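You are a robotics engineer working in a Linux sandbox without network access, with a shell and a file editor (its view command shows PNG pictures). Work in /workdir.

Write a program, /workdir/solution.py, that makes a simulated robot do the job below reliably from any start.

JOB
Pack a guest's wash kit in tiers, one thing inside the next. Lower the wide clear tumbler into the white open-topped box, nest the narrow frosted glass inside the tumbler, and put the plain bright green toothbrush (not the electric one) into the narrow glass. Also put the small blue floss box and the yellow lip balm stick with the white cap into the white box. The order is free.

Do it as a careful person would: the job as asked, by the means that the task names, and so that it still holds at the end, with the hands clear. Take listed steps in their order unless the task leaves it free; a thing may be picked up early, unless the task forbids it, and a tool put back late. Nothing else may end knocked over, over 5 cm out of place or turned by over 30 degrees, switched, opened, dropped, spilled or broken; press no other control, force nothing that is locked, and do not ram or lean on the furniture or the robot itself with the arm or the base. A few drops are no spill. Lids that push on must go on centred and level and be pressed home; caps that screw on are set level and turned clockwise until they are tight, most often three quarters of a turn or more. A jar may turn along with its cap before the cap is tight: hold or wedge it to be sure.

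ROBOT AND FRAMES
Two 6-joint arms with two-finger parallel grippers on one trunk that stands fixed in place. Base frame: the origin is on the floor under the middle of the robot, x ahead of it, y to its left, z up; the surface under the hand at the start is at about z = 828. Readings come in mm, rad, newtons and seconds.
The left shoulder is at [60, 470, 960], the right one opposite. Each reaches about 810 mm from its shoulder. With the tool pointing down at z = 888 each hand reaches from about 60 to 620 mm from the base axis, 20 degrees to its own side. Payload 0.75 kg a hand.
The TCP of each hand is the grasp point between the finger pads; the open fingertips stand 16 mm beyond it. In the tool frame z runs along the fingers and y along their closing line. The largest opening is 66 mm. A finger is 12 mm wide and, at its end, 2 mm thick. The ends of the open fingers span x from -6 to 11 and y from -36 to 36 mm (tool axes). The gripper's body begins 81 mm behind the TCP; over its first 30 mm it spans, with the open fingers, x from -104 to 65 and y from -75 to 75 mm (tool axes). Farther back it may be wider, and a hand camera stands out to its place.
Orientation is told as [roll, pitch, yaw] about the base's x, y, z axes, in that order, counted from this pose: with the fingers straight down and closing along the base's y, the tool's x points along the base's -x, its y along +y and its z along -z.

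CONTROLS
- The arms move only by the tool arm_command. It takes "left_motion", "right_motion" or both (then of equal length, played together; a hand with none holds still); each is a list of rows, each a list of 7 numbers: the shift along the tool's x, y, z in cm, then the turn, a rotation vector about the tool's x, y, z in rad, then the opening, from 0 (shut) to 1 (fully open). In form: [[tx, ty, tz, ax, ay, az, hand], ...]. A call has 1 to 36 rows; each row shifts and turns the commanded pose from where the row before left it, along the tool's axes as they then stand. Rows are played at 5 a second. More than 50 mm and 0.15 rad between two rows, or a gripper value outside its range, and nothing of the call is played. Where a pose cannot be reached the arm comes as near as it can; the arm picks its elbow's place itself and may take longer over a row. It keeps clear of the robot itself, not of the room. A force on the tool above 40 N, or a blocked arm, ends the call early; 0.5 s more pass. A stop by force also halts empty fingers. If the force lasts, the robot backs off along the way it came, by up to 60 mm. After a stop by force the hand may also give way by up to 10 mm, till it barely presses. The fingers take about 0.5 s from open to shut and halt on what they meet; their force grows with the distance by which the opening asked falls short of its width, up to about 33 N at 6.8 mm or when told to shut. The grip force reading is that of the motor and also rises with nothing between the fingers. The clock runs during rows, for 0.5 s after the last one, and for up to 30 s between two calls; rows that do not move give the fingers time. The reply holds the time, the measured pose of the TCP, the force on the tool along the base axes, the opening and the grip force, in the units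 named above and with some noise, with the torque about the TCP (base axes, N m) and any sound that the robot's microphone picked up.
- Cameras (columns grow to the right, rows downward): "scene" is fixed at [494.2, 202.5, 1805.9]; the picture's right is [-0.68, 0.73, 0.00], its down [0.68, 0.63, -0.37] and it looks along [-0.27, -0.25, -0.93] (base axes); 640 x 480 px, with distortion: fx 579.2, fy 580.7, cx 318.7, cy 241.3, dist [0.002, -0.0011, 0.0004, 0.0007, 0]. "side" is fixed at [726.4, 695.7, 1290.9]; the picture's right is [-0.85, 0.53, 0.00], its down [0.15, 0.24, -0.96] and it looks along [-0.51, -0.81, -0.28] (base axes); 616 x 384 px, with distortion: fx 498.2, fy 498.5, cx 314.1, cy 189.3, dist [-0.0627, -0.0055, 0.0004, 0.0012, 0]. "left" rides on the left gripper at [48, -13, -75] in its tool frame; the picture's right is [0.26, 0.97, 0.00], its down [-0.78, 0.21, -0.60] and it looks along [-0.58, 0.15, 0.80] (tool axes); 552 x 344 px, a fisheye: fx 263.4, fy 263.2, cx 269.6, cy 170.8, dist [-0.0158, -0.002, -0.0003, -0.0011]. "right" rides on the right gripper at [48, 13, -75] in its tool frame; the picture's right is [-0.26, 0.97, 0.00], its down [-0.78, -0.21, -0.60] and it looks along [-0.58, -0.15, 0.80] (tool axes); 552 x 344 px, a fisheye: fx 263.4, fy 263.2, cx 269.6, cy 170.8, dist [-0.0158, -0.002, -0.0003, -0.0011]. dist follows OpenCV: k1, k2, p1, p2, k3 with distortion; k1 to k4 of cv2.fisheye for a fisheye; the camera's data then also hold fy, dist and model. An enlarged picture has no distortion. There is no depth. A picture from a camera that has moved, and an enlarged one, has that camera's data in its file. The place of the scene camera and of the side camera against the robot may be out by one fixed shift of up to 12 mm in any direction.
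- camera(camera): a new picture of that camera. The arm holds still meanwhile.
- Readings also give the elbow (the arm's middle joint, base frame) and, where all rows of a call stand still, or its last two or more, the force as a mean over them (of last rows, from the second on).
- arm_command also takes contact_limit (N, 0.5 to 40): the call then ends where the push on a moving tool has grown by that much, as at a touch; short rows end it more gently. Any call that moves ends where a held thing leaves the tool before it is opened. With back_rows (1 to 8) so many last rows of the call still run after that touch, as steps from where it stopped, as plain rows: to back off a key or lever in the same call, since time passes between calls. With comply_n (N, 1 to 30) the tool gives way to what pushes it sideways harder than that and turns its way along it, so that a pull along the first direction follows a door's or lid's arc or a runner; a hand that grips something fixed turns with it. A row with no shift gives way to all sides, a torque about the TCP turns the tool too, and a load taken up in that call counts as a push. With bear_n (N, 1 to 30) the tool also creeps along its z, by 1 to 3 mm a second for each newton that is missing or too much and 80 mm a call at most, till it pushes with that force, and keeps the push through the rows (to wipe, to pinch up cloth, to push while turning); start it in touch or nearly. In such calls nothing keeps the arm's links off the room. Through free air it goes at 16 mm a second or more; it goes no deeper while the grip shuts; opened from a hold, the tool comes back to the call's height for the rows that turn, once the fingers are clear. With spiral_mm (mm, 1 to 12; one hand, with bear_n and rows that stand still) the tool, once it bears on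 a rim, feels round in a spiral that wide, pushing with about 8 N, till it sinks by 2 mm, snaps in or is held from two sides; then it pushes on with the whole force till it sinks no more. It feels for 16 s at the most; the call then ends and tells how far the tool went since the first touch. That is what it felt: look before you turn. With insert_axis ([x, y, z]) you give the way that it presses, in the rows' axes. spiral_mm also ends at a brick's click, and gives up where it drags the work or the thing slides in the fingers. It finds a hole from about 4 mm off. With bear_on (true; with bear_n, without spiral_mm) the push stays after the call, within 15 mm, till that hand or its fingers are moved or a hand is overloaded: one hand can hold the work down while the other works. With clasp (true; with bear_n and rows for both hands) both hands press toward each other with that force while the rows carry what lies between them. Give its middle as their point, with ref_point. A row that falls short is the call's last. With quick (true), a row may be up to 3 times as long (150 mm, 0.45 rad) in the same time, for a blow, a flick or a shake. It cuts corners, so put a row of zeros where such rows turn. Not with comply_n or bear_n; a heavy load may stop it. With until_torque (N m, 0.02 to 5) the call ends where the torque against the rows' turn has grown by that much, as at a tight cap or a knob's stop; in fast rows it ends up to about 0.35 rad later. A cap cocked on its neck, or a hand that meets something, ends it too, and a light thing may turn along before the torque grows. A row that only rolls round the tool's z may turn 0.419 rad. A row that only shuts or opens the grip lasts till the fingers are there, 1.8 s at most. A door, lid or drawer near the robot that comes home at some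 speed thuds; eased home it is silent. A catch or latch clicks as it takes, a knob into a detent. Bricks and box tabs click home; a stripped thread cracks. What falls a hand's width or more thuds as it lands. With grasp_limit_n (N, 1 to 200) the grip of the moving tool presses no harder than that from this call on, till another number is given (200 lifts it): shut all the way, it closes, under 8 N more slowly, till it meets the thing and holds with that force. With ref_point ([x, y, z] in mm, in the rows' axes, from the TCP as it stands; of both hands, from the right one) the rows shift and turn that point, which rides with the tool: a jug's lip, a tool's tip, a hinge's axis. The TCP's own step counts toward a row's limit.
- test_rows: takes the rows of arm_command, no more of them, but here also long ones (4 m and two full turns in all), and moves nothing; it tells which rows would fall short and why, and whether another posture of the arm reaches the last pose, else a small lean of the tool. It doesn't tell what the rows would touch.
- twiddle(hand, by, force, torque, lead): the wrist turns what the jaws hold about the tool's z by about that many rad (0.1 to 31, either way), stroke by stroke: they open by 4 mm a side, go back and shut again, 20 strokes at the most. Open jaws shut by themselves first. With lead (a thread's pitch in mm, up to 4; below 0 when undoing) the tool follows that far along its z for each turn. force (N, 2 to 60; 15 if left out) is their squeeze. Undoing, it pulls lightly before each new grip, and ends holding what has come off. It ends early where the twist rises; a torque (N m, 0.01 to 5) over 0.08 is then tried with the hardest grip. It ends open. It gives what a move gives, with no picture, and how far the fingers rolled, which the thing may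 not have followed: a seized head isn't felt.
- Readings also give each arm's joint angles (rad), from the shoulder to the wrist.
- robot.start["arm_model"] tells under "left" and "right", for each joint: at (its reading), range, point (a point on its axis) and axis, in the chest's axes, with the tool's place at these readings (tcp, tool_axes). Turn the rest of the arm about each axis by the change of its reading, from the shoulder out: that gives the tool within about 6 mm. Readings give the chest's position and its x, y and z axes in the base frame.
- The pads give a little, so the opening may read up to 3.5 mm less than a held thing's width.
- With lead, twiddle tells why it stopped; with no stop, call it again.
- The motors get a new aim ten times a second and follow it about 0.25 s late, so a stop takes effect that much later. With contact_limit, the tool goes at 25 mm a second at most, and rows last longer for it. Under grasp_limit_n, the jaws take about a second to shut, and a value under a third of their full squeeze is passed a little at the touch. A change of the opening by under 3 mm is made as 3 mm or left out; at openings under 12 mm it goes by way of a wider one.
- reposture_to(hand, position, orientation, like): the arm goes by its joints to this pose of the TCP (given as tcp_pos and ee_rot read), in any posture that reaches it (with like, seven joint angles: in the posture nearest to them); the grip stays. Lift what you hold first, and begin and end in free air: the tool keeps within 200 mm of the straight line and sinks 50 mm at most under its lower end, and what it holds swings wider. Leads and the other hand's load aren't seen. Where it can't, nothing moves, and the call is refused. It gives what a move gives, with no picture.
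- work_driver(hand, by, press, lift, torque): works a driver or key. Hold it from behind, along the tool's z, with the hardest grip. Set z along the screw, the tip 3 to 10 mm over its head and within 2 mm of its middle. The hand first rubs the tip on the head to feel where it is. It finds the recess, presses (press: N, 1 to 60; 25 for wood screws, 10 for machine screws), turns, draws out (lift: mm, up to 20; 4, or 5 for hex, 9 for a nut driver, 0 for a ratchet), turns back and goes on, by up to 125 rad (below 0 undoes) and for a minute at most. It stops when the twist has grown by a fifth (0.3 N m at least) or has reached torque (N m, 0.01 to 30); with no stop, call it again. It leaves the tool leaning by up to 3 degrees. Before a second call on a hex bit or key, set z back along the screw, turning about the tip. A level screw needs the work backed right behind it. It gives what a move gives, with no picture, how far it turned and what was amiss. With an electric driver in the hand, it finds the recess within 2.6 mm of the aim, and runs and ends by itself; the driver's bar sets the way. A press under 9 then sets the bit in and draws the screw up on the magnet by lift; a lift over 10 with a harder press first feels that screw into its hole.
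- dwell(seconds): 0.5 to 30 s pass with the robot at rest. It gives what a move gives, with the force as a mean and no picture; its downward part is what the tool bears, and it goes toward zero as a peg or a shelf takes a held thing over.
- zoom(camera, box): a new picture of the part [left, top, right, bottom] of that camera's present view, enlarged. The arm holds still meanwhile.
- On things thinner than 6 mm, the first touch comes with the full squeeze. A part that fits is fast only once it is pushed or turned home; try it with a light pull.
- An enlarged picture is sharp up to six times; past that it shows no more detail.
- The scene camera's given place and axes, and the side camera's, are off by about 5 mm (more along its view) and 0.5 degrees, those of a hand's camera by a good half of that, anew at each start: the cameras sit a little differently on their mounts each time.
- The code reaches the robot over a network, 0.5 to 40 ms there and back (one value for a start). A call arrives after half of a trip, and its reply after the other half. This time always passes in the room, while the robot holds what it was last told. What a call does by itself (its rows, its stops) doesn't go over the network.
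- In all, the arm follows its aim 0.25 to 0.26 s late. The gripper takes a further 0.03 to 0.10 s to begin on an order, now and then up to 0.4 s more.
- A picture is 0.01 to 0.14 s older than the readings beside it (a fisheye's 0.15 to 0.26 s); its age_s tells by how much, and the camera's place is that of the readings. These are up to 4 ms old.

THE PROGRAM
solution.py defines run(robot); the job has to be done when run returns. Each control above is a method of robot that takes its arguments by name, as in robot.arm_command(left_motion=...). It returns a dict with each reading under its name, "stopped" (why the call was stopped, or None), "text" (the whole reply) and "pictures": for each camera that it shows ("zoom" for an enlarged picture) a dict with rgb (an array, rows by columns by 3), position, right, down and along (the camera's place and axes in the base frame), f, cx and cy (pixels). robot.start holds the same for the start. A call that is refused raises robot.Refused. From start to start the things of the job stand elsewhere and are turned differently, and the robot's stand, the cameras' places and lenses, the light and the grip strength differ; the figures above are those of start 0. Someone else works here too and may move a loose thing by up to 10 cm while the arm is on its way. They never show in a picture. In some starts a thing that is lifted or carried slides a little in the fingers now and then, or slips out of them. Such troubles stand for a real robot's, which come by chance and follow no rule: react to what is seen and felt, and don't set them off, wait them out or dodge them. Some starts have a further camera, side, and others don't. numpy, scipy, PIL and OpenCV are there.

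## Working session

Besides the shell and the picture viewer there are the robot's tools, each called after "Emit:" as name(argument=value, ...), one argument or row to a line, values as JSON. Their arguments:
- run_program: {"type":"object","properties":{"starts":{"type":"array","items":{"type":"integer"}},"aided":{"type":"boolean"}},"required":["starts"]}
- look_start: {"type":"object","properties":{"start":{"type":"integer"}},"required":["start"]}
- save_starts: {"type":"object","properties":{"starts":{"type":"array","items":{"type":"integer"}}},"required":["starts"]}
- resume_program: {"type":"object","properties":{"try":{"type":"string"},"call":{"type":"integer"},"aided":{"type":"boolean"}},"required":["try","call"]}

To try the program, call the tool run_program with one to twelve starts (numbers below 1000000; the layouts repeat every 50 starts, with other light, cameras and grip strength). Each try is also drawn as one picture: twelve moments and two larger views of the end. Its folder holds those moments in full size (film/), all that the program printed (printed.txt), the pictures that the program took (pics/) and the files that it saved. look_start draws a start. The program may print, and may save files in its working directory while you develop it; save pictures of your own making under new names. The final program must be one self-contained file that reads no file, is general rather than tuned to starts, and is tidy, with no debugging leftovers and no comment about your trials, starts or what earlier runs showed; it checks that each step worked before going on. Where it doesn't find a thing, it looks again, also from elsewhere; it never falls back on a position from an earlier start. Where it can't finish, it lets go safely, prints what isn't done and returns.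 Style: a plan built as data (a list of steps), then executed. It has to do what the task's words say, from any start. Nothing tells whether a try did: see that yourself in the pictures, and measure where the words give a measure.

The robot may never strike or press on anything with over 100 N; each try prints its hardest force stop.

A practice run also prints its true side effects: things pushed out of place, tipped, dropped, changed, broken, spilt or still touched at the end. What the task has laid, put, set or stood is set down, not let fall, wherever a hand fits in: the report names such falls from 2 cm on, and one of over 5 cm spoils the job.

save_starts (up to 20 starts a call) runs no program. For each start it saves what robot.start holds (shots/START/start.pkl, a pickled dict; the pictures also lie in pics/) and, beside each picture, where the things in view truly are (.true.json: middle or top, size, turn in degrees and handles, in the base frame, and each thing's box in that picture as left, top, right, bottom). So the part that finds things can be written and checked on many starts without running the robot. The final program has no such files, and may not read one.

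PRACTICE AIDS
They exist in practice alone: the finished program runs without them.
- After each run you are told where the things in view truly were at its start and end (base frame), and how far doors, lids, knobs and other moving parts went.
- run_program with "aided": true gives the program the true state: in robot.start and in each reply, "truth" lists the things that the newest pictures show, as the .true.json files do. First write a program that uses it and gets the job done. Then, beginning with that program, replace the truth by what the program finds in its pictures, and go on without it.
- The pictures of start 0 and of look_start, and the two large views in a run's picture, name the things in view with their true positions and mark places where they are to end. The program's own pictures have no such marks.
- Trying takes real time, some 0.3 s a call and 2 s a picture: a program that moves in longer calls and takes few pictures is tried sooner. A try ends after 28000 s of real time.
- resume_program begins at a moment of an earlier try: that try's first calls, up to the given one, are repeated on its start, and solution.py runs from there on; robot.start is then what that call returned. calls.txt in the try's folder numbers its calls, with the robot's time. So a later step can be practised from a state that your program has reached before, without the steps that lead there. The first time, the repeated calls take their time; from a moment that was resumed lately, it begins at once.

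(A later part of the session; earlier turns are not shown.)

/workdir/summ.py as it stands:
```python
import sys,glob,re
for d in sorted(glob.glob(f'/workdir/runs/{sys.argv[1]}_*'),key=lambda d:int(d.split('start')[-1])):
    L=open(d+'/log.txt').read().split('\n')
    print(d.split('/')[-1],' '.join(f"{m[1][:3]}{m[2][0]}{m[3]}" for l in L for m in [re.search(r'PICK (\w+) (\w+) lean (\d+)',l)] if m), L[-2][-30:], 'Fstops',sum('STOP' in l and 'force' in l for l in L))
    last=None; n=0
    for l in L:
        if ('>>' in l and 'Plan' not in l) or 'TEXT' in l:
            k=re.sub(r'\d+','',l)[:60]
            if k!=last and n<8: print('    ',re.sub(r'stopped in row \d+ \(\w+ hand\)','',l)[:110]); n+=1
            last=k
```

Emit:
run_program(
  starts=[88,120,85,60,50],
  aided=true,
)

```text
start 88: the program ran to its end; ended at 633 s after 444 calls; force stops 0; side effects: none; picture: runs/037_start88/film.png
truly, at the start (base frame, mm): rinsing cup middle [388.0, 148.0, 874.0], turned 160.0 degrees; brush box middle [578.0, 41.0, 890.0], turned -98.0 degrees; toothbrush glass middle [572.0, -86.0, 881.0], turned 24.0 degrees; toothbrush middle [334.0, -20.0, 833.0], turned -90.0 degrees; floss box middle [338.0, 271.0, 853.0], turned -83.0 degrees; lip balm middle [380.0, -110.0, 856.0], turned -90.0 degrees; lip balm cap middle [380.0, -110.0, 881.0], turned -90.0 degrees; cleaning sponge middle [600.0, 240.0, 843.0]; soap dispenser pump middle [688.0, 270.0, 988.0], slid to -0.0 (shut 0.0, open 14.0); ultraviolet box start button middle [563.0, 390.0, 861.0], slid to -0.0 (shut 0.0, open 3.0)
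truly, at the end (base frame, mm): rinsing cup middle [567.0, 29.0, 878.0], turned 90.0 degrees; brush box middle [570.0, 54.0, 890.0], turned -98.0 degrees; toothbrush glass middle [564.0, 29.0, 897.0], turned 60.0 degrees; toothbrush middle [567.0, 32.0, 946.0], turned 67.0 degrees; floss box middle [597.0, 91.0, 857.0], turned -99.0 degrees; lip balm middle [575.0, 101.0, 860.0], turned 59.0 degrees; ultraviolet box start button middle [563.0, 390.0, 861.0], slid to -0.0 (shut 0.0, open 3.0); ultraviolet box lid middle [634.0, 470.0, 885.0], turned to -0.0 degrees (shut 0.0, open 100.0); ultraviolet box middle [616.0, 470.0, 853.0], turned -90.0 degrees
truly, parts that move: soap dispenser pump slides from 0 (shut) to 14 (open) mm: -0 at the start, -0 to -0 on the way, -0 at the end; ultraviolet box start button slides from 0 (shut) to 3 (open) mm: -0 at the start, -0 to -0 on the way, -0 at the end; ultraviolet box lid turns from 0 (shut) to 100 (open) degrees: -0 at the start, -0 to -0 on the way, -0 at the end; basin tap lever turns from 0 (shut) to 26 (open) degrees: -0 at the start, -0 to -0 on the way, -0 at the end; battery charger power switch turns from 0 (shut) to 12 (open) degrees: -0 at the start, -0 to -0 on the way, -0 at the end; battery tester test button slides from 0 (shut) to 3 (open) mm: -0 at the start, -0 to -0 on the way, -0 at the end; middle vanity drawer slides from 0 (shut) to 350 (open) mm: 0 at the start, 0 to 0 on the way, 0 at the end
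[444] The wash kit is packed.

start 120: the program ran to its end; ended at 692 s after 485 calls; force stops 0; side effects: none; picture: runs/037_start120/film.png
truly, at the start (base frame, mm): rinsing cup middle [438.0, 263.0, 874.0], turned -123.0 degrees; brush box middle [569.0, -72.0, 890.0], turned -143.0 degrees; toothbrush glass middle [546.0, -199.0, 881.0], turned -80.0 degrees; toothbrush middle [334.0, -20.0, 833.0], turned -90.0 degrees; floss box middle [313.0, 155.0, 853.0], turned -45.0 degrees; lip balm middle [380.0, -110.0, 856.0], turned -90.0 degrees; lip balm cap middle [380.0, -110.0, 881.0], turned -90.0 degrees
truly, at the end (base frame, mm): rinsing cup middle [592.0, -56.0, 878.0], turned -127.0 degrees; brush box middle [570.0, -75.0, 890.0], turned -143.0 degrees; toothbrush glass middle [592.0, -54.0, 897.0], turned -42.0 degrees; toothbrush middle [593.0, -49.0, 946.0], turned 108.0 degrees; floss box middle [523.0, -81.0, 857.0], turned -140.0 degrees; lip balm middle [535.0, -96.0, 860.0], turned 169.0 degrees; ultraviolet box start button middle [563.0, 390.0, 861.0], slid to -0.0 (shut 0.0, open 3.0); ultraviolet box lid middle [634.0, 470.0, 885.0], turned to -0.0 degrees (shut 0.0, open 100.0); ultraviolet box middle [616.0, 470.0, 853.0], turned -90.0 degrees; basin tap lever middle [725.0, -575.0, 1027.0], turned to -0.0 degrees (shut 0.0, open 26.0)
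truly, parts that move: ultraviolet box start button slides from 0 (shut) to 3 (open) mm: -0 at the start, -0 to -0 on the way, -0 at the end; ultraviolet box lid turns from 0 (shut) to 100 (open) degrees: -0 at the start, -0 to -0 on the way, -0 at the end; battery tester test button slides from 0 (shut) to 3 (open) mm: -0 at the start, -0 to -0 on the way, -0 at the end; basin tap lever turns from 0 (shut) to 26 (open) degrees: -0 at the start, -0 to -0 on the way, -0 at the end; soap dispenser pump slides from 0 (shut) to 14 (open) mm: -0 at the start, -0 to -0 on the way, -0 at the end; top vanity drawer slides from 0 (shut) to 350 (open) mm: 0 at the start, 0 to 0 on the way, 0 at the end; middle vanity drawer slides from 0 (shut) to 350 (open) mm: 0 at the start, 0 to 0 on the way, 0 at the end
[485] The wash kit is packed.

start 85: the program ran to its end; ended at 469 s after 349 calls; force stops 0; side effects: none; picture: runs/037_start85/film.png
truly, at the start (base frame, mm): rinsing cup middle [317.0, 70.0, 874.0], turned -124.0 degrees; brush box middle [606.0, -17.0, 890.0], turned 90.0 degrees; toothbrush glass middle [574.0, -219.0, 881.0], turned 152.0 degrees; toothbrush middle [334.0, -120.0, 833.0], turned -90.0 degrees; floss box middle [297.0, -72.0, 853.0], turned 13.0 degrees; lip balm middle [380.0, -210.0, 856.0], turned -90.0 degrees; lip balm cap middle [380.0, -210.0, 881.0], turned -90.0 degrees; cleaning sponge middle [600.0, 140.0, 843.0]; soap dispenser pump middle [688.0, 170.0, 988.0], slid to -0.0 (shut 0.0, open 14.0); ultraviolet box start button middle [563.0, 290.0, 861.0], slid to -0.0 (shut 0.0, open 3.0)
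truly, at the end (base frame, mm): rinsing cup middle [588.0, -17.0, 878.0], turned -124.0 degrees; brush box middle [590.0, -43.0, 890.0], turned 90.0 degrees; toothbrush glass middle [588.0, -15.0, 897.0], turned 132.0 degrees; toothbrush middle [583.0, -12.0, 946.0], turned 151.0 degrees; floss box middle [610.0, -86.0, 857.0], turned 89.0 degrees; lip balm middle [586.0, -90.0, 860.0], turned -153.0 degrees; battery tester test button middle [596.0, 566.0, 851.0], slid to -0.0 (shut 0.0, open 3.0); ultraviolet box start button middle [563.0, 290.0, 861.0], slid to -0.0 (shut 0.0, open 3.0); ultraviolet box lid middle [634.0, 370.0, 885.0], turned to -0.0 degrees (shut 0.0, open 100.0); rechargeable battery middle [580.0, 650.0, 853.0], turned -80.0 degrees; ultraviolet box middle [616.0, 370.0, 853.0], turned -90.0 degrees
truly, parts that move: soap dispenser pump slides from 0 (shut) to 14 (open) mm: -0 at the start, -0 to -0 on the way, -0 at the end; ultraviolet box start button slides from 0 (shut) to 3 (open) mm: -0 at the start, -0 to -0 on the way, -0 at the end; ultraviolet box lid turns from 0 (shut) to 100 (open) degrees: -0 at the start, -0 to -0 on the way, -0 at the end; battery tester test button slides from 0 (shut) to 3 (open) mm: -0 at the start, -0 to -0 on the way, -0 at the end; middle vanity drawer slides from 0 (shut) to 350 (open) mm: 0 at the start, 0 to 0 on the way, 0 at the end; top vanity drawer slides from 0 (shut) to 350 (open) mm: 0 at the start, 0 to 0 on the way, 0 at the end
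[349] The wash kit is packed.

start 60: the program ran to its end; ended at 637 s after 426 calls; force stops 0; side effects: none; picture: runs/037_start60/film.png
truly, at the start (base frame, mm): rinsing cup middle [372.0, 43.0, 874.0], turned -81.0 degrees; brush box middle [569.0, -44.0, 890.0], turned -155.0 degrees; toothbrush glass middle [439.0, -171.0, 881.0], turned -41.0 degrees; toothbrush middle [334.0, -70.0, 833.0], turned -90.0 degrees; floss box middle [342.0, 146.0, 853.0], turned -91.0 degrees; lip balm middle [380.0, -160.0, 856.0], turned -90.0 degrees; lip balm cap middle [380.0, -160.0, 881.0], turned -90.0 degrees
truly, at the end (base frame, mm): rinsing cup middle [585.0, -43.0, 878.0], turned -81.0 degrees; brush box middle [560.0, -57.0, 890.0], turned -155.0 degrees; toothbrush glass middle [586.0, -40.0, 897.0], turned 179.0 degrees; toothbrush middle [579.0, -22.0, 944.0], turned 111.0 degrees; floss box middle [514.0, -54.0, 857.0], turned 26.0 degrees; lip balm middle [536.0, -65.0, 860.0], turned 6.0 degrees; ultraviolet box start button middle [563.0, 340.0, 861.0], slid to -0.0 (shut 0.0, open 3.0); ultraviolet box lid middle [634.0, 420.0, 885.0], turned to -0.0 degrees (shut 0.0, open 100.0); ultraviolet box middle [616.0, 420.0, 853.0], turned -90.0 degrees
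truly, parts that move: ultraviolet box start button slides from 0 (shut) to 3 (open) mm: -0 at the start, -0 to -0 on the way, -0 at the end; ultraviolet box lid turns from 0 (shut) to 100 (open) degrees: -0 at the start, -0 to -0 on the way, -0 at the end; soap dispenser pump slides from 0 (shut) to 14 (open) mm: -0 at the start, -0 to -0 on the way, -0 at the end; battery tester test button slides from 0 (shut) to 3 (open) mm: -0 at the start, -0 to -0 on the way, -0 at the end; basin tap lever turns from 0 (shut) to 26 (open) degrees: -0 at the start, -0 to -0 on the way, -0 at the end; top vanity drawer slides from 0 (shut) to 350 (open) mm: 0 at the start, 0 to 0 on the way, 0 at the end; middle vanity drawer slides from 0 (shut) to 350 (open) mm: 0 at the start, 0 to 0 on the way, 0 at the end
[70] Trouble: the white box is not where it was
[426] The wash kit is packed.

start 50: the program ran to its end; ended at 687 s after 471 calls; force stops 0; side effects: none; picture: runs/037_start50/film.png
truly, at the start (base frame, mm): rinsing cup middle [306.0, 235.0, 874.0], turned -5.0 degrees; brush box middle [502.0, 63.0, 890.0], turned -3.0 degrees; toothbrush glass middle [581.0, -44.0, 881.0], turned 89.0 degrees; toothbrush middle [284.0, -20.0, 833.0], turned -90.0 degrees; floss box middle [364.0, 116.0, 853.0], turned -149.0 degrees; lip balm middle [330.0, -110.0, 856.0], turned -90.0 degrees; lip balm cap middle [330.0, -110.0, 881.0], turned -90.0 degrees; cleaning sponge middle [550.0, 240.0, 843.0]; soap dispenser pump middle [638.0, 270.0, 988.0], slid to -0.0 (shut 0.0, open 14.0)
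truly, at the end (base frame, mm): rinsing cup middle [470.0, 72.0, 878.0], turned 100.0 degrees; brush box middle [492.0, 73.0, 890.0], turned -2.0 degrees; toothbrush glass middle [471.0, 74.0, 897.0], turned -35.0 degrees; toothbrush middle [469.0, 92.0, 945.0], turned 94.0 degrees; floss box middle [536.0, 53.0, 857.0], turned 177.0 degrees; lip balm middle [543.0, 79.0, 860.0], turned -160.0 degrees; ultraviolet box start button middle [513.0, 390.0, 861.0], slid to -0.0 (shut 0.0, open 3.0); ultraviolet box lid middle [584.0, 470.0, 885.0], turned to -0.0 degrees (shut 0.0, open 100.0); ultraviolet box middle [566.0, 470.0, 853.0], turned -90.0 degrees; basin tap lever middle [675.0, -575.0, 1027.0], turned to -0.0 degrees (shut 0.0, open 26.0); battery tester test button middle [546.0, 666.0, 851.0], slid to -0.0 (shut 0.0, open 3.0); soap dispenser pump middle [638.0, 270.0, 988.0], slid to -0.0 (shut 0.0, open 14.0); battery tester middle [580.0, 670.0, 848.0], turned -84.0 degrees
truly, parts that move: soap dispenser pump slides from 0 (shut) to 14 (open) mm: -0 at the start, -0 to -0 on the way, -0 at the end; ultraviolet box start button slides from 0 (shut) to 3 (open) mm: -0 at the start, -0 to -0 on the way, -0 at the end; ultraviolet box lid turns from 0 (shut) to 100 (open) degrees: -0 at the start, -0 to -0 on the way, -0 at the end; basin tap lever turns from 0 (shut) to 26 (open) degrees: -0 at the start, -0 to -0 on the way, -0 at the end; battery tester test button slides from 0 (shut) to 3 (open) mm: -0 at the start, -0 to -0 on the way, -0 at the end; battery charger power switch turns from 0 (shut) to 12 (open) degrees: -0 at the start, -0 to -0 on the way, -0 at the end; top vanity drawer slides from 0 (shut) to 350 (open) mm: 0 at the start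, 0 to 0 on the way, 0 at the end; middle vanity drawer slides from 0 (shut) to 350 (open) mm: 0 at the start, 0 to 0 on the way, 0 at the end
[264] Trouble: the lip balm did not go all the way down
[471] The wash kit is packed.
```

```bash
cd /workdir; python3 summ.py 037; for s in 88 120 85 60 50; do echo == $s; grep -E "PICK box|LETGO box|>>" runs/037_start$s/log.txt | cut -c1-200; done
```

```text
037_start50 boxl50 tuml0 flol20 flol0 balr20 ball10 glar50 glal10 boxl10 brul70 471 687s] END real 2332 cpu 93 Fstops 0
     [264 422s] >> Trouble: the lip balm did not go all the way down
     [471 687s] >> The wash kit is packed.
037_start60 glar0 boxr40 boxr30 tumr20 flol60 flor0 balr10 glar20 boxr50 brur70 26 636s] END real 2187 cpu 120 Fstops 0
     [70 163s] >> Trouble: the white box is not where it was
     [426 636s] >> The wash kit is packed.
037_start85 boxr40 tumr20 flor0 balr10 glar20 boxr40 brur70 49 468s] END real 1525 cpu 130 Fstops 0
     [349 468s] >> The wash kit is packed.
037_start88 boxl40 tuml0 flol30 flol0 balr40 ball10 glar40 glal20 boxl40 brul70 444 632s] END real 2046 cpu 65 Fstops 0
     [444 632s] >> The wash kit is packed.
037_start120 glar20 balr10 boxr40 tuml0 tumr20 flol30 flor0 balr10 glar20 boxr40 brur70 85 690s] END real 2283 cpu 100 Fstops 0
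     [485 690s] >> The wash kit is packed.
== 88
[30 60s] >> Plan: bring the white box within reach; put the tumbler into the white box; move the floss box to where it is easier to take; put the floss box into the white box; move the lip balm to whe
[30 60s] PICK box left lean 40 cost 4.6 from [581.3  38.9 828. ] to [460. 280. 828.]
[57 115s] LETGO box [460.4 277.7 834.1]
[362 522s] PICK box left lean 40 cost 4.5 from [459.9 278.9 828. ] to [570.3  52.  828. ]
[387 549s] LETGO box [574.6  53.2 829.3]
[444 632s] >> The wash kit is packed.
== 120
[30 62s] >> Plan: set the narrow glass aside; set the lip balm aside; bring the white box within reach; move the tumbler to where it is easier to take; put the tumbler into the white box; move the flo
[99 173s] PICK box right lean 40 cost 2.4 from [571.5 -71.8 828. ] to [ 360. -200.  828.]
[129 202s] LETGO box [ 361.6 -196.   828.3]
[394 572s] PICK box right lean 40 cost 4.5 from [ 359.6 -196.8  828. ] to [567.9 -73.9 828. ]
[418 600s] LETGO box [571.2 -73.8 828. ]
[485 690s] >> The wash kit is packed.
== 85
[31 61s] >> Plan: bring the white box within reach; put the tumbler into the white box; put the floss box into the white box; put the lip balm into the white box; put the narrow glass into the tumbler
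[31 61s] PICK box right lean 40 cost 15.1 from [604.6  -9.7 828. ] to [ 440. -280.  828.]
[66 128s] LETGO box [ 441.9 -276.4  829.4]
[255 356s] PICK box right lean 40 cost 6.8 from [ 441.1 -277.1  828. ] to [584.7 -33.4 828. ]
[282 385s] LETGO box [591.8 -45.7 823.4]
[349 468s] >> The wash kit is packed.
== 60
[31 63s] >> Plan: set the narrow glass aside; bring the white box within reach; put the tumbler into the white box; move the floss box to where it is easier to take; put the floss box into the white b
[64 154s] PICK box right lean 40 cost 4.4 from [574.1 -45.1 828. ] to [ 520. -240.  828.]
[70 163s] >> Trouble: the white box is not where it was
[73 170s] >> Plan: bring the white box within reach; put the tumbler into the white box; move the floss box to where it is easier to take; put the floss box into the white box; put the lip balm into t
[73 170s] PICK box right lean 30 cost 4.3 from [ 540.8 -114.5  828. ] to [ 500. -260.  828.]
[102 215s] LETGO box [ 502.7 -257.9  827.7]
[340 519s] PICK box right lean 50 cost 6.5 from [ 502.  -258.9  828. ] to [563.5 -58.3 828. ]
[365 549s] LETGO box [562.1 -59.2 826.9]
[426 636s] >> The wash kit is packed.
== 50
[31 62s] >> Plan: bring the white box within reach; put the tumbler into the white box; move the floss box to where it is easier to take; put the floss box into the white box; move the lip balm to whe
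[31 62s] PICK box left lean 50 cost 4.2 from [496.7  63.  828. ] to [420. 240. 828.]
[61 128s] LETGO box [421.5 240.5 830. ]
[264 422s] >> Trouble: the lip balm did not go all the way down
[298 461s] >> Plan: move the narrow glass to where it is easier to take; put the narrow glass into the tumbler; put the white box back; put the toothbrush into the narrow glass
[386 573s] PICK box left lean 10 cost 7.9 from [421.8 241.6 828. ] to [486.   76.6 828. ]
[410 602s] LETGO box [482.5  73.5 826.1]
[471 687s] >> The wash kit is packed.
```

```bash
cd /workdir; awk -F'[][ ]' '$2>=245 && $2<=298' runs/037_start50/log.txt | cut -c1-220
```

```text
[246 397s]   fit l box:1.0/0.94 tum:1.0/0.98 flo:0.6/0.44? bal:1.0/0.71 jump 0.5  held [ 407.3  140.4 1029.1] tilt 13.5 true [414.0, 138.0, 1024.0] 14
[247 397s]   fit s box:0.6/0.89 jump 0.0 
[251 408s]   fit l box:0.8/0.94 tum:0.7/0.41? flo:0.9/0.40? bal:1.0/0.72 jump 0.9  held [ 419.7  192.8 1008. ] tilt 2.6 true [426.0, 192.0, 1002.0] 0
[252 408s]   fit s box:0.9/0.75 jump 0.0 
[253 410s]   settle [ 0.3 -0.1 -1.4] 0.3
[254 410s]   fit l box:0.7/0.94 tum:0.6/0.39? flo:1.0/0.41? bal:1.0/0.70 jump 0.8  held [ 421.6  191.8 1000.9] tilt 1.1 true [428.0, 191.0, 995.0] 2
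[255 410s]   fit s box:0.8/0.80 jump 0.0 
[256 411s]   settle [-0.6  0.2 -1.2] 0.0
[259 415s]   lower [0.1 0.3 1.3] F [2.6, -0.8, 6.8]
[260 416s]   settle [ 0.2 -0.6  1.3] 0.2
[264 422s]   lower [ 6.5 -2.8 34.6] F [9.0, -5.1, 19.2]
[264 422s] >> Trouble: the lip balm did not go all the way down
[266 425s] PLACE put the lip balm into the white box
[268 427s]   low until [ 424.1  196.5 1035.6] of [ 423.8  196.1 1042.8]
[271 428s]   fit l box:0.7/0.97 tum:0.6/0.38? flo:0.9/0.54? bal:1.0/0.74 jump 2.6  held [ 424.8  194.7 1008. ] tilt 3.2 true [431.0, 193.0, 1007.0] 4
[272 428s]   fit s box:0.8/0.79 jump 0.0 
[274 431s]   settle [ 0.4  0.5 -0.4] 0.1
[275 431s]   fit l box:0.7/0.94 tum:0.6/0.43? flo:1.0/0.50? bal:1.0/0.70 jump 1.1  held [ 424.5  192.6 1003.2] tilt 0.7 true [431.0, 191.0, 1001.0] 1
[276 431s]   fit s box:0.8/0.81 jump 0.0 
[277 432s]   settle [ 0.4 -0.3  0.1] 0.5
[281 437s]   lower [ 0.5  0.1 -0.4] F [2.2, -2.6, 7.7]
[282 438s]   settle [0.3 0.3 0.1] 0.2
[286 444s]   lower [ 0.5 -0.3  1.3] F [3.6, -2.1, 6.8]
[290 449s]   lower [ 1.4 -0.8  3.9] F [1.9, -2.0, 10.4]
[290 449s] LETGO balm [424.9 191.2 827.9]
[291 450s]   fingers 24 -> 24.0
[293 453s]   fit l box:0.7/0.98 tum:0.6/0.73 flo:0.9/0.43? bal:1.0/0.54? jump 0.9 
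[294 453s]   fit s bal:0.8/0.31? jump 0.0 
[294 453s]   fit s bal:0.8/0.31? jump 0.0 
[294 453s]   fit l bal:1.0/0.54? jump 0.0 
[294 453s]   fit l bal:1.0/0.54? jump 0.0 
[298 461s] >> Plan: move the narrow glass to where it is easier to take; put the narrow glass into the tumbler; put the white box back; put the toothbrush into the narrow glass
[298 461s] PICK glass right lean 50 cost 2.9 from [575.6 -43.3 828. ] to [400.  80. 828.]
```

```bash
cd /workdir; cat src/p3*.py src/p5*.py
```

```text
# ---------------------------------------------------------------- pictures

def lookup(image, u, v):
    count, width = u.size, 1024
    padded = [np.resize(np.asarray(a, np.float32).ravel(), (count // width + 1, width)) for a in (u, v)]
    values = cv2.remap(image, *padded, cv2.INTER_LINEAR, borderMode=cv2.BORDER_REPLICATE)
    return values.reshape((-1,) + image.shape[2:])[:count].reshape(u.shape + image.shape[2:])


@dataclass
class Trace:
    """The outline samples that face the camera, for one or many poses of a thing."""
    owner: np.ndarray    # the pose that each belongs to
    point: np.ndarray    # in the thing's frame
    normal: np.ndarray
    cue: np.ndarray
    trust: np.ndarray
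    grain: np.ndarray    # mm for one step across the outline
    pixel: np.ndarray
    across: np.ndarray   # pixels for one such step
    clear: np.ndarray    # in the picture and not hidden


class View:
    """One picture, its lens, and how much each pixel looks like each cue."""

    def __init__(self, camera, picture):
        self.camera, self.lens = camera, picture
        left, _, right = np.linalg.svd(np.array([picture["right"], picture["down"], picture["along"]], float).T)
        self.read = shift(*picture["position"])
        self.read[:3, :3] = left @ right
        self.rgb = cv2.GaussianBlur(np.asarray(picture["rgb"], np.float32), (0, 0), 0.7)
        self.height, self.width = self.rgb.shape[:2]
        r, g, b = np.moveaxis(self.rgb, 2, 0)
        top = self.rgb.max(2)
        warmth = (r - b) / (r + b + 12)
        hue = (g - b) / np.maximum(r - b, 8)
        shade = np.log(top + 15)
        colours = [np.minimum((0.27 - np.abs(warmth)) / 0.15, (top - 70) / 40) - np.abs(2 * g - r - b) / (top + 12),
                   (b - g - 2) / (b + 15) / 0.2, (g - np.maximum(r, b)) / (g + 15) / 0.2,
                   np.minimum((hue - 0.55) / 0.15, (warmth - 0.2) / 0.15), (60 - top) / 25]
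        colours = np.clip(colours, 0, 1)
        contrasts = [colours[WHITE] + 0.7 * np.log(b + 15), shade / 0.12, -warmth / 0.04, -shade / 0.3, -warmth / 0.05]
        self.cues = np.vstack([*colours, *contrasts])
        self.black, self.dim = (cv2.morphologyEx(mask.astype(np.float32), cv2.MORPH_OPEN, np.ones((7, 7)))    # the robot, surely or maybe
                                for mask in ((top < 40) & (b < r + 12), (top < 100) & (np.abs(warmth) < 0.1)))
        self.wood = ((warmth > 0.14) & (hue > 0.22) & (hue < 0.62) & (top > 45)).astype(np.float32)

    def project(self, points):
        """Pixels of points in the camera's frame."""
        x, y, z = np.moveaxis(points, -1, 0)
        k = self.lens.get("dist")
        if self.lens.get("model") == "fisheye":
            r = np.hypot(x, y) + 1e-6
            angle = np.arctan2(r, z)
            a = np.minimum(angle * angle, 2.5)
            scale = angle * (1 + a * (k[0] + a * (k[1] + a * (k[2] + a * k[3])))) / r
            x, y = x * scale, y * scale
        else:
            x, y = x / np.maximum(z, 1), y / np.maximum(z, 1)
            if k is not None:
                a = np.minimum(x * x + y * y, 1.0)
                scale = 1 + a * (k[0] + a * (k[1] + a * k[4]))
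                x, y = (x * scale + 2 * k[2] * x * y + k[3] * (a + 2 * x * x),
                        y * scale + 2 * k[3] * x * y + k[2] * (a + 2 * y * y))
        return np.stack([self.lens["cx"] + self.lens["f"] * x, self.lens["cy"] + self.lens.get("fy", self.lens["f"]) * y], -1)

    def shows(self, pixel, border=3):
        return ((pixel > border) & (pixel < np.array([self.width, self.height]) - 1 - border)).all(-1)

    def cue_at(self, cue, pixel):
        return lookup(self.cues, pixel[..., 0], np.clip(pixel[..., 1], 0, self.height - 1) + cue * self.height)

    def trace(self, outline, poses, box=None):
        """Outline of a thing at these poses in the camera's frame; `box` is the pose of a box that may hide it."""
        outline, poses = outline.astype(np.float32), poses.astype(np.float32)
        eyes = invert(poses)[:, :3, 3]
        point, tangent, out = outline[:, 0:3], outline[:, 3:6], outline[:, 6:9]
        lever = np.cross(out, tangent)
        facing = (lever * point).sum(1) - eyes @ lever.T
        along = (tangent * point).sum(1) - eyes @ tangent.T
        aside = (point ** 2).sum(1) - 2 * eyes @ point.T + (eyes ** 2).sum(1)[:, None] - along ** 2
        owner, i = np.nonzero(np.abs(facing) > outline[:, 9] * np.sqrt(np.maximum(aside, 0)))
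        ray = point[i] - eyes[owner]
        normal = unit(np.cross(tangent[i], ray)) * np.sign(facing[owner, i])[:, None]
        point, cue = point[i] + normal * outline[i, 10:11], outline[i, 11].astype(int)
        grain = np.maximum(0.7, np.linalg.norm(ray, axis=1) / np.float32(self.lens["f"]))
        turn = poses[owner, :3, :3]
        seen = np.einsum("nij,nj->ni", turn, point) + poses[owner, :3, 3]
        pixel = self.project(seen)
        across = self.project(seen + np.einsum("nij,nj->ni", turn, normal) * grain[:, None]) - pixel
        clear = self.shows(pixel) & ((lookup(self.black, *(pixel - 1.5 * across).T) < 0.1) | (cue == BLACK))
        if box is not None:
            clear &= ~behind_walls(invert(box), seen)
        return Trace(owner, point, normal, cue, outline[i, 12], grain, pixel, across, clear)

    def match(self, outline, poses, slack, box=None):
        """The share of the outline that the picture bears out at each pose, to within `slack` steps."""
        shares = []
        for part in np.array_split(poses, len(poses) * len(outline) // 200000 + 1):
            t = self.trace(outline, part, box)
            outer, inner, middle, beyond, outside = (self.cue_at(t.cue, t.pixel + t.across * (slack * s))
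                                                     for s in (-1, -0.4, 0, 0.4, 1))
            core = np.maximum(inner, middle)
            contrast = np.where(t.cue >= DARK_RING, np.maximum(core, beyond) - np.maximum(outer, outside),
                                np.maximum(core, outer) - outside)
            votes = np.where(t.clear, np.clip(contrast, 0, 1), 0.15)
            shares.append(np.bincount(t.owner, votes * t.trust, len(part)) / (np.bincount(t.owner, t.trust, len(part)) + 1))
        return np.concatenate(shares)

    def edges(self, t, reach):
        """How many steps outward of each traced sample its edge lies, and whether one was found."""
        steps = np.arange(-reach - 3, reach + 3.1, 0.5)
        pixels = t.pixel[:, None] + t.across[:, None] * steps[:, None]
        cue, rgb = self.cue_at(t.cue[:, None], pixels), lookup(self.rgb, pixels[..., 0], pixels[..., 1])
        ridge = (cue[:, 4:-8] + cue[:, 5:-7] + cue[:, 6:-6] + cue[:, 7:-5] + cue[:, 8:-4]) / 5
        ridge = ridge - np.maximum(cue[:, :-12], cue[:, 12:])
        step = np.clip(np.maximum(cue[:, 2:-10], cue[:, 4:-8]) - cue[:, 10:-2], 0, 1)
        slope = np.linalg.norm(rgb[:, 7:-5] - rgb[:, 5:-7], axis=2)
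        is_ring = t.cue[:, None] >= DARK_RING
        strength = np.where(is_ring, ridge, step)
        response = np.where(is_ring, ridge, slope * (step > 0.3))
        rows, best = np.arange(len(cue)), response.argmax(1)
        peak = np.clip(best, 1, response.shape[1] - 2)
        before, at, after = (np.where(is_ring, ridge, slope)[rows, peak + k] for k in (-1, 0, 1))
        offset = steps[6:-6][peak] + np.clip(0.25 * (before - after) / np.minimum(before - 2 * at + after, -1e-6), -0.3, 0.3)
        return offset, t.clear & (best == peak) & (strength[rows, peak] > 0.3)


def behind_walls(to_box, points):
    """Which of these points, given in a camera's frame, the box's walls hide from it."""
    eye, ray = to_box[:3, 3], points @ to_box[:3, :3].T
    hidden = np.zeros(len(points), bool)
    for axis, side in itertools.product((X, Y), (-1, 1)):
        share = (side * (BOX_INSIDE[axis] + 2) - eye[axis]) / (ray[:, axis] + 1e-9)
        hit = eye + share[:, None] * ray
        hidden |= ((share > 0) & (share < 1) & (np.abs(hit[:, 1 - axis]) < BOX_INSIDE[1 - axis] + 5)
                   & (hit[:, Z] < KINDS["box"].height + 3) & (hit[:, Z] > -3))
    share = -eye[Z] / (ray[:, Z] + 1e-9)
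    return hidden | (share > 0) & (share < 0.99) & (np.abs(eye + share[:, None] * ray)[:, :2] < BOX_INSIDE + 5).all(1)


def scan(view, eye, kind, low, high, level, box=None):
    """Likely poses of a thing that rests at this level between two corners, as (share matched, pose), best first."""
    to_camera, found = invert(eye), []
    spots = np.stack(combos(*[np.arange(a, b + 0.1, kind.grain) for a, b in zip(low, high)], [level]), 1)
    for rest, period, colour in kind.rests:
        pixel = view.project(apply(to_camera, spots + (rest @ kind.middle)[:3, 3]))
        keep = view.shows(pixel, -20) if colour is None else view.shows(pixel) & (view.cue_at(colour, pixel) > 0.5)
        if not keep.any():
            continue
        turn = kind.grain / kind.radius * 1.3
        yaws = spaced(0, period, turn)
        index, yaw = combos(np.flatnonzero(keep), yaws)
        places = np.column_stack([spots[index.astype(int), :2], yaw])
        grain = max(0.7, np.linalg.norm(spots[keep].mean(0) - eye[:3, 3]) / view.lens["f"])

        def shares(at, slack, outline):
            return view.match(outline, to_camera @ shift(z=level) @ flat(at) @ rest, max(2.5, slack / grain), box)

        coarse = shares(places, kind.grain, kind.outline[::3])
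        for _ in range(4):
            if coarse.max() < 0.2:
                break
            place = places[coarse.argmax()]
            coarse[np.linalg.norm(places[:, :2] - place[:2], axis=1) < 4 * kind.grain] = 0
            for scale in (1, 0.4):
                steps = np.linspace(-scale, scale, 5)
                near = place + np.stack(combos(steps * kind.grain, steps * kind.grain, steps * turn if period else [0]), 1)
                fine = shares(near, kind.grain * scale / 2, kind.outline)
                place = near[fine > fine.max() - 0.02].mean(0)
            found.append((fine.max(), shift(z=level) @ flat(place) @ rest))
    return sorted(found, key=lambda item: -item[0])


# ---------------------------------------------------------------- clearances

def beyond(*excesses):
    """The distance from a corner of a solid, given how far a point lies outside each of its faces."""
    worst = functools.reduce(np.maximum, excesses)
    return np.where(worst > 0, np.sqrt(sum(np.maximum(e, 0) ** 2 for e in excesses)), worst)


class Body:
    """A thing as points along its edges and as a distance function."""

    def __init__(self, kind):
        self.kind, h = kind, kind.height
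        if kind.round:
            r = kind.half[0]
            levels = [(r, h), (r - kind.wall, h), (r - kind.taper, 0)] + [(r, z) for z in np.arange(8, h, 8) if not kind.wall]
            points = [circle(radius, 6) * radius + [0, 0, z] for radius, z in levels]
        else:
            points = [block(cuboid(*kind.half, 0, h), 0, 7)[:, :3], cuboid(*kind.half, 0, h).reshape(-1, 3)]
            inner = block(cuboid(*np.subtract(kind.half, kind.wall), 0, h), 0, 6)[:, :3]
            points.append(inner[inner[:, Z] == h])
        self.points = np.vstack(points).astype(np.float32)
        self.centre, self.radius = np.array([0, 0, h / 2]), kind.radius
        self.sunk = np.full(len(self.points), 20.0 if kind.round else 30.0)    # a thing may come close to the counter

    def distance(self, points):
        x, y, z = np.moveaxis(points, -1, 0)
        k = self.kind
        if k.round:
            side = np.sqrt(x * x + y * y) - k.half[0] + k.taper * np.clip(1 - z / k.height, 0, 1)
        else:
            side = beyond(np.abs(x) - k.half[0], np.abs(y) - k.half[1])
        outside = beyond(side, np.maximum(z - k.height, -z))
        if not k.wall:
            return outside
        inside = np.minimum(beyond(-side - k.wall, z - k.height), z - k.floor)
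        return np.where((side < -k.wall) & (z > 0), inside, outside)


class HandBody:
    """The same for a hand. Its parts are given by x, y and how far they lie behind the fingertips."""

    BACK = (0, 40, 58, 64, 72, 76, 89)
    X_LOW = (-2, -15.5, -24, -27, -27, -19, -19)
    X_HIGH = (8.5, 17, 24.5, 27, 27, 19, 19)
    THICK = (1.6, 19, 25.5, 25.5, 25.5, 25.5, 25.5)
    PARTS = ((-19, 19, 75, 89, 114), (-33, 33, 50, 110, 116), (41, 65, 21, 85, 135), (-117, -63, 25, 113, 156),
             (-63, 41, 25, 116, 156), (-35, 35, 35, 156, 250))

    def __init__(self, opening):
        self.half_opening = opening / 2
        back = np.array([0, 7, 14, 22, 30, 40, 50, 58, 64, 72, 80])
        points = [np.stack([np.interp(back, self.BACK, xs), side * (opening / 2 + ys), FINGERTIP - back], 1)
                  for xs in (self.X_LOW, self.X_HIGH) for side in (-1, 1)
                  for ys in (0.09 * back, np.interp(back, self.BACK, self.THICK))]
        for x0, x1, y, s0, s1 in self.PARTS:
            corners = cuboid((x1 - x0) / 2, y, FINGERTIP - s0, FINGERTIP - s1) + [(x0 + x1) / 2, 0, 0]
            points += [corners.reshape(-1, 3), block(corners, 0, 45)[:, :3]]
        self.points = np.vstack(points).astype(np.float32)
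        self.centre, self.radius = np.array([-15, 0, -105]), 140
        self.sunk = np.where(self.points[:, Z] > 0, 8.0, 0.0)    # the fingertips may come close to the counter

    def distance(self, points):
        x, y, back = points[..., X], np.abs(points[..., Y]), FINGERTIP - points[..., Z]
        low, high, thick = (np.interp(back, self.BACK, v).astype(np.float32) for v in (self.X_LOW, self.X_HIGH, self.THICK))
        out = y - self.half_opening
        gap = beyond(0.94 * np.maximum(low - x, x - high), np.maximum(0.09 * back - out, 0.92 * (out - thick)),
                     np.maximum(-back, back - 89))
        for x0, x1, half, s0, s1 in self.PARTS:
            gap = np.minimum(gap, beyond(np.maximum(x0 - x, x - x1), y - half, np.maximum(s0 - back, back - s1)))
        return gap


BODIES = {name: Body(kind) for name, kind in KINDS.items()}
hand_body = functools.lru_cache(None)(HandBody)


def hull_of(pixels):
    return cv2.convexHull(np.round(pixels.clip(-5000, 5000)).astype(np.int32))


def silhouettes(view, eye, things):
    """A mask of the pixels that these (name, pose) things cover."""
    mask = np.zeros_like(view.wood)
    for name, pose in things:
        points = apply(invert(eye) @ pose, BODIES[name].points)
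        if points[:, Z].max() > 0:
            hull = hull_of(view.project(points[points[:, Z] > 0]))
            cv2.fillConvexPoly(mask, hull, 1.0)
            cv2.polylines(mask, [hull], True, 1.0, 5)
    return mask


class Counter:
    """Where the counter has been seen bare. Anything else behind its front edge counts as clutter.

    Clutter is taken to be TALL, or LOW where a camera has seen bare counter through the air at that height.
    """

    CORNER, CELL, SHAPE, LOW, TALL = np.array([150.0, -600.0]), 5.0, (150, 260), 70.0, 112.0

    def __init__(self):
        index = np.stack(np.meshgrid(*map(np.arange, self.SHAPE), indexing="ij"), -1)
        self.cells = np.stack([np.dstack([self.CORNER + self.CELL * index, np.full(self.SHAPE, COUNTER + z)]) for z in (0, self.LOW)])
        self.wood, self.other, self.covered = np.zeros((3, 2) + self.SHAPE)
        self.room = self.apart = self.apart_above = np.zeros(self.SHAPE, np.float32)
        self.front = self.CORNER[X]

    def add(self, view, eye, things):
        """Let a view vote on each cell that neither the robot nor one of these things hides."""
        hidden = silhouettes(view, eye, things.items())
        points = apply(invert(eye), self.cells)
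        pixel = view.project(points)
        steepness = (eye[Z, 3] - self.cells[..., Z]) / np.linalg.norm(points, axis=-1)
        wood, black, hidden = (lookup(image, pixel[..., 0], pixel[..., 1]) for image in (view.wood, view.black, hidden))
        weight = view.shows(pixel) * np.clip(steepness - 0.55, 0, 1)
        self.covered += weight * hidden
        weight = weight * (hidden < 0.5) * (black < 0.5)
        self.wood += weight * wood
        self.other += weight * (1 - wood)
        bare = smoothed(self.wood[0] + 0.02 * self.covered[0] > 0.6 * self.other[0])
        wide = bare.sum(0) > 25
        front = int(np.median(bare.argmax(0)[wide])) if wide.any() else 0
        bare[:front] = 0
        self.front, self.room = self.CORNER[X] + self.CELL * front, self.depth(bare)
        bare[:front + 4] = 1
        self.apart, self.apart_above = self.depth(bare), self.depth(bare | smoothed(bare | (self.wood[1] > 0.04), 7))

    def depth(self, mask):
        return self.CELL * (cv2.distanceTransform(mask, cv2.DIST_L2, 5) - 0.5)

    def at(self, table, points):
        index = (points[..., :2] - self.CORNER) / self.CELL
        return lookup(table, index[..., 1], index[..., 0])

    def gap(self, points, sunk):
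        above = points[..., Z] - COUNTER
        over_low = np.minimum(self.at(self.apart_above, points), above - self.LOW)
        return np.minimum(above + sunk, np.maximum.reduce([self.at(self.apart, points), over_low, above - self.TALL]))


def smoothed(mask, size=3):
    square = np.ones((size, size))
    return cv2.morphologyEx(cv2.morphologyEx(mask.astype(np.uint8), cv2.MORPH_CLOSE, square), cv2.MORPH_OPEN, square)


def clearance(body, poses, things, counter=None):
    """The least gap between a body at each pose and the (name, pose) things and the counter, up to 40."""
    shape, poses = poses.shape[:-2], poses.reshape(-1, 4, 4)
    gaps, centres = np.full(len(poses), 40.0), poses[:, :3, :3] @ body.centre + poses[:, :3, 3]
    for name, pose in things:
        other = BODIES[name]
        near = np.flatnonzero(other.distance(apply(invert(pose), centres)) < body.radius + 40)
        for part in np.array_split(near, len(near) // 150 + 1):
            relative = (invert(pose) @ poses[part]).astype(np.float32)
            gaps[part] = np.minimum.reduce([gaps[part], other.distance(apply(relative, body.points)).min(-1),
                                            body.distance(apply(invert(relative), other.points)).min(-1)])
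    if counter is not None and len(poses):
        gaps = np.minimum(gaps, counter.gap(apply(poses, body.points), body.sunk).min(-1))
    return gaps.reshape(shape)
```

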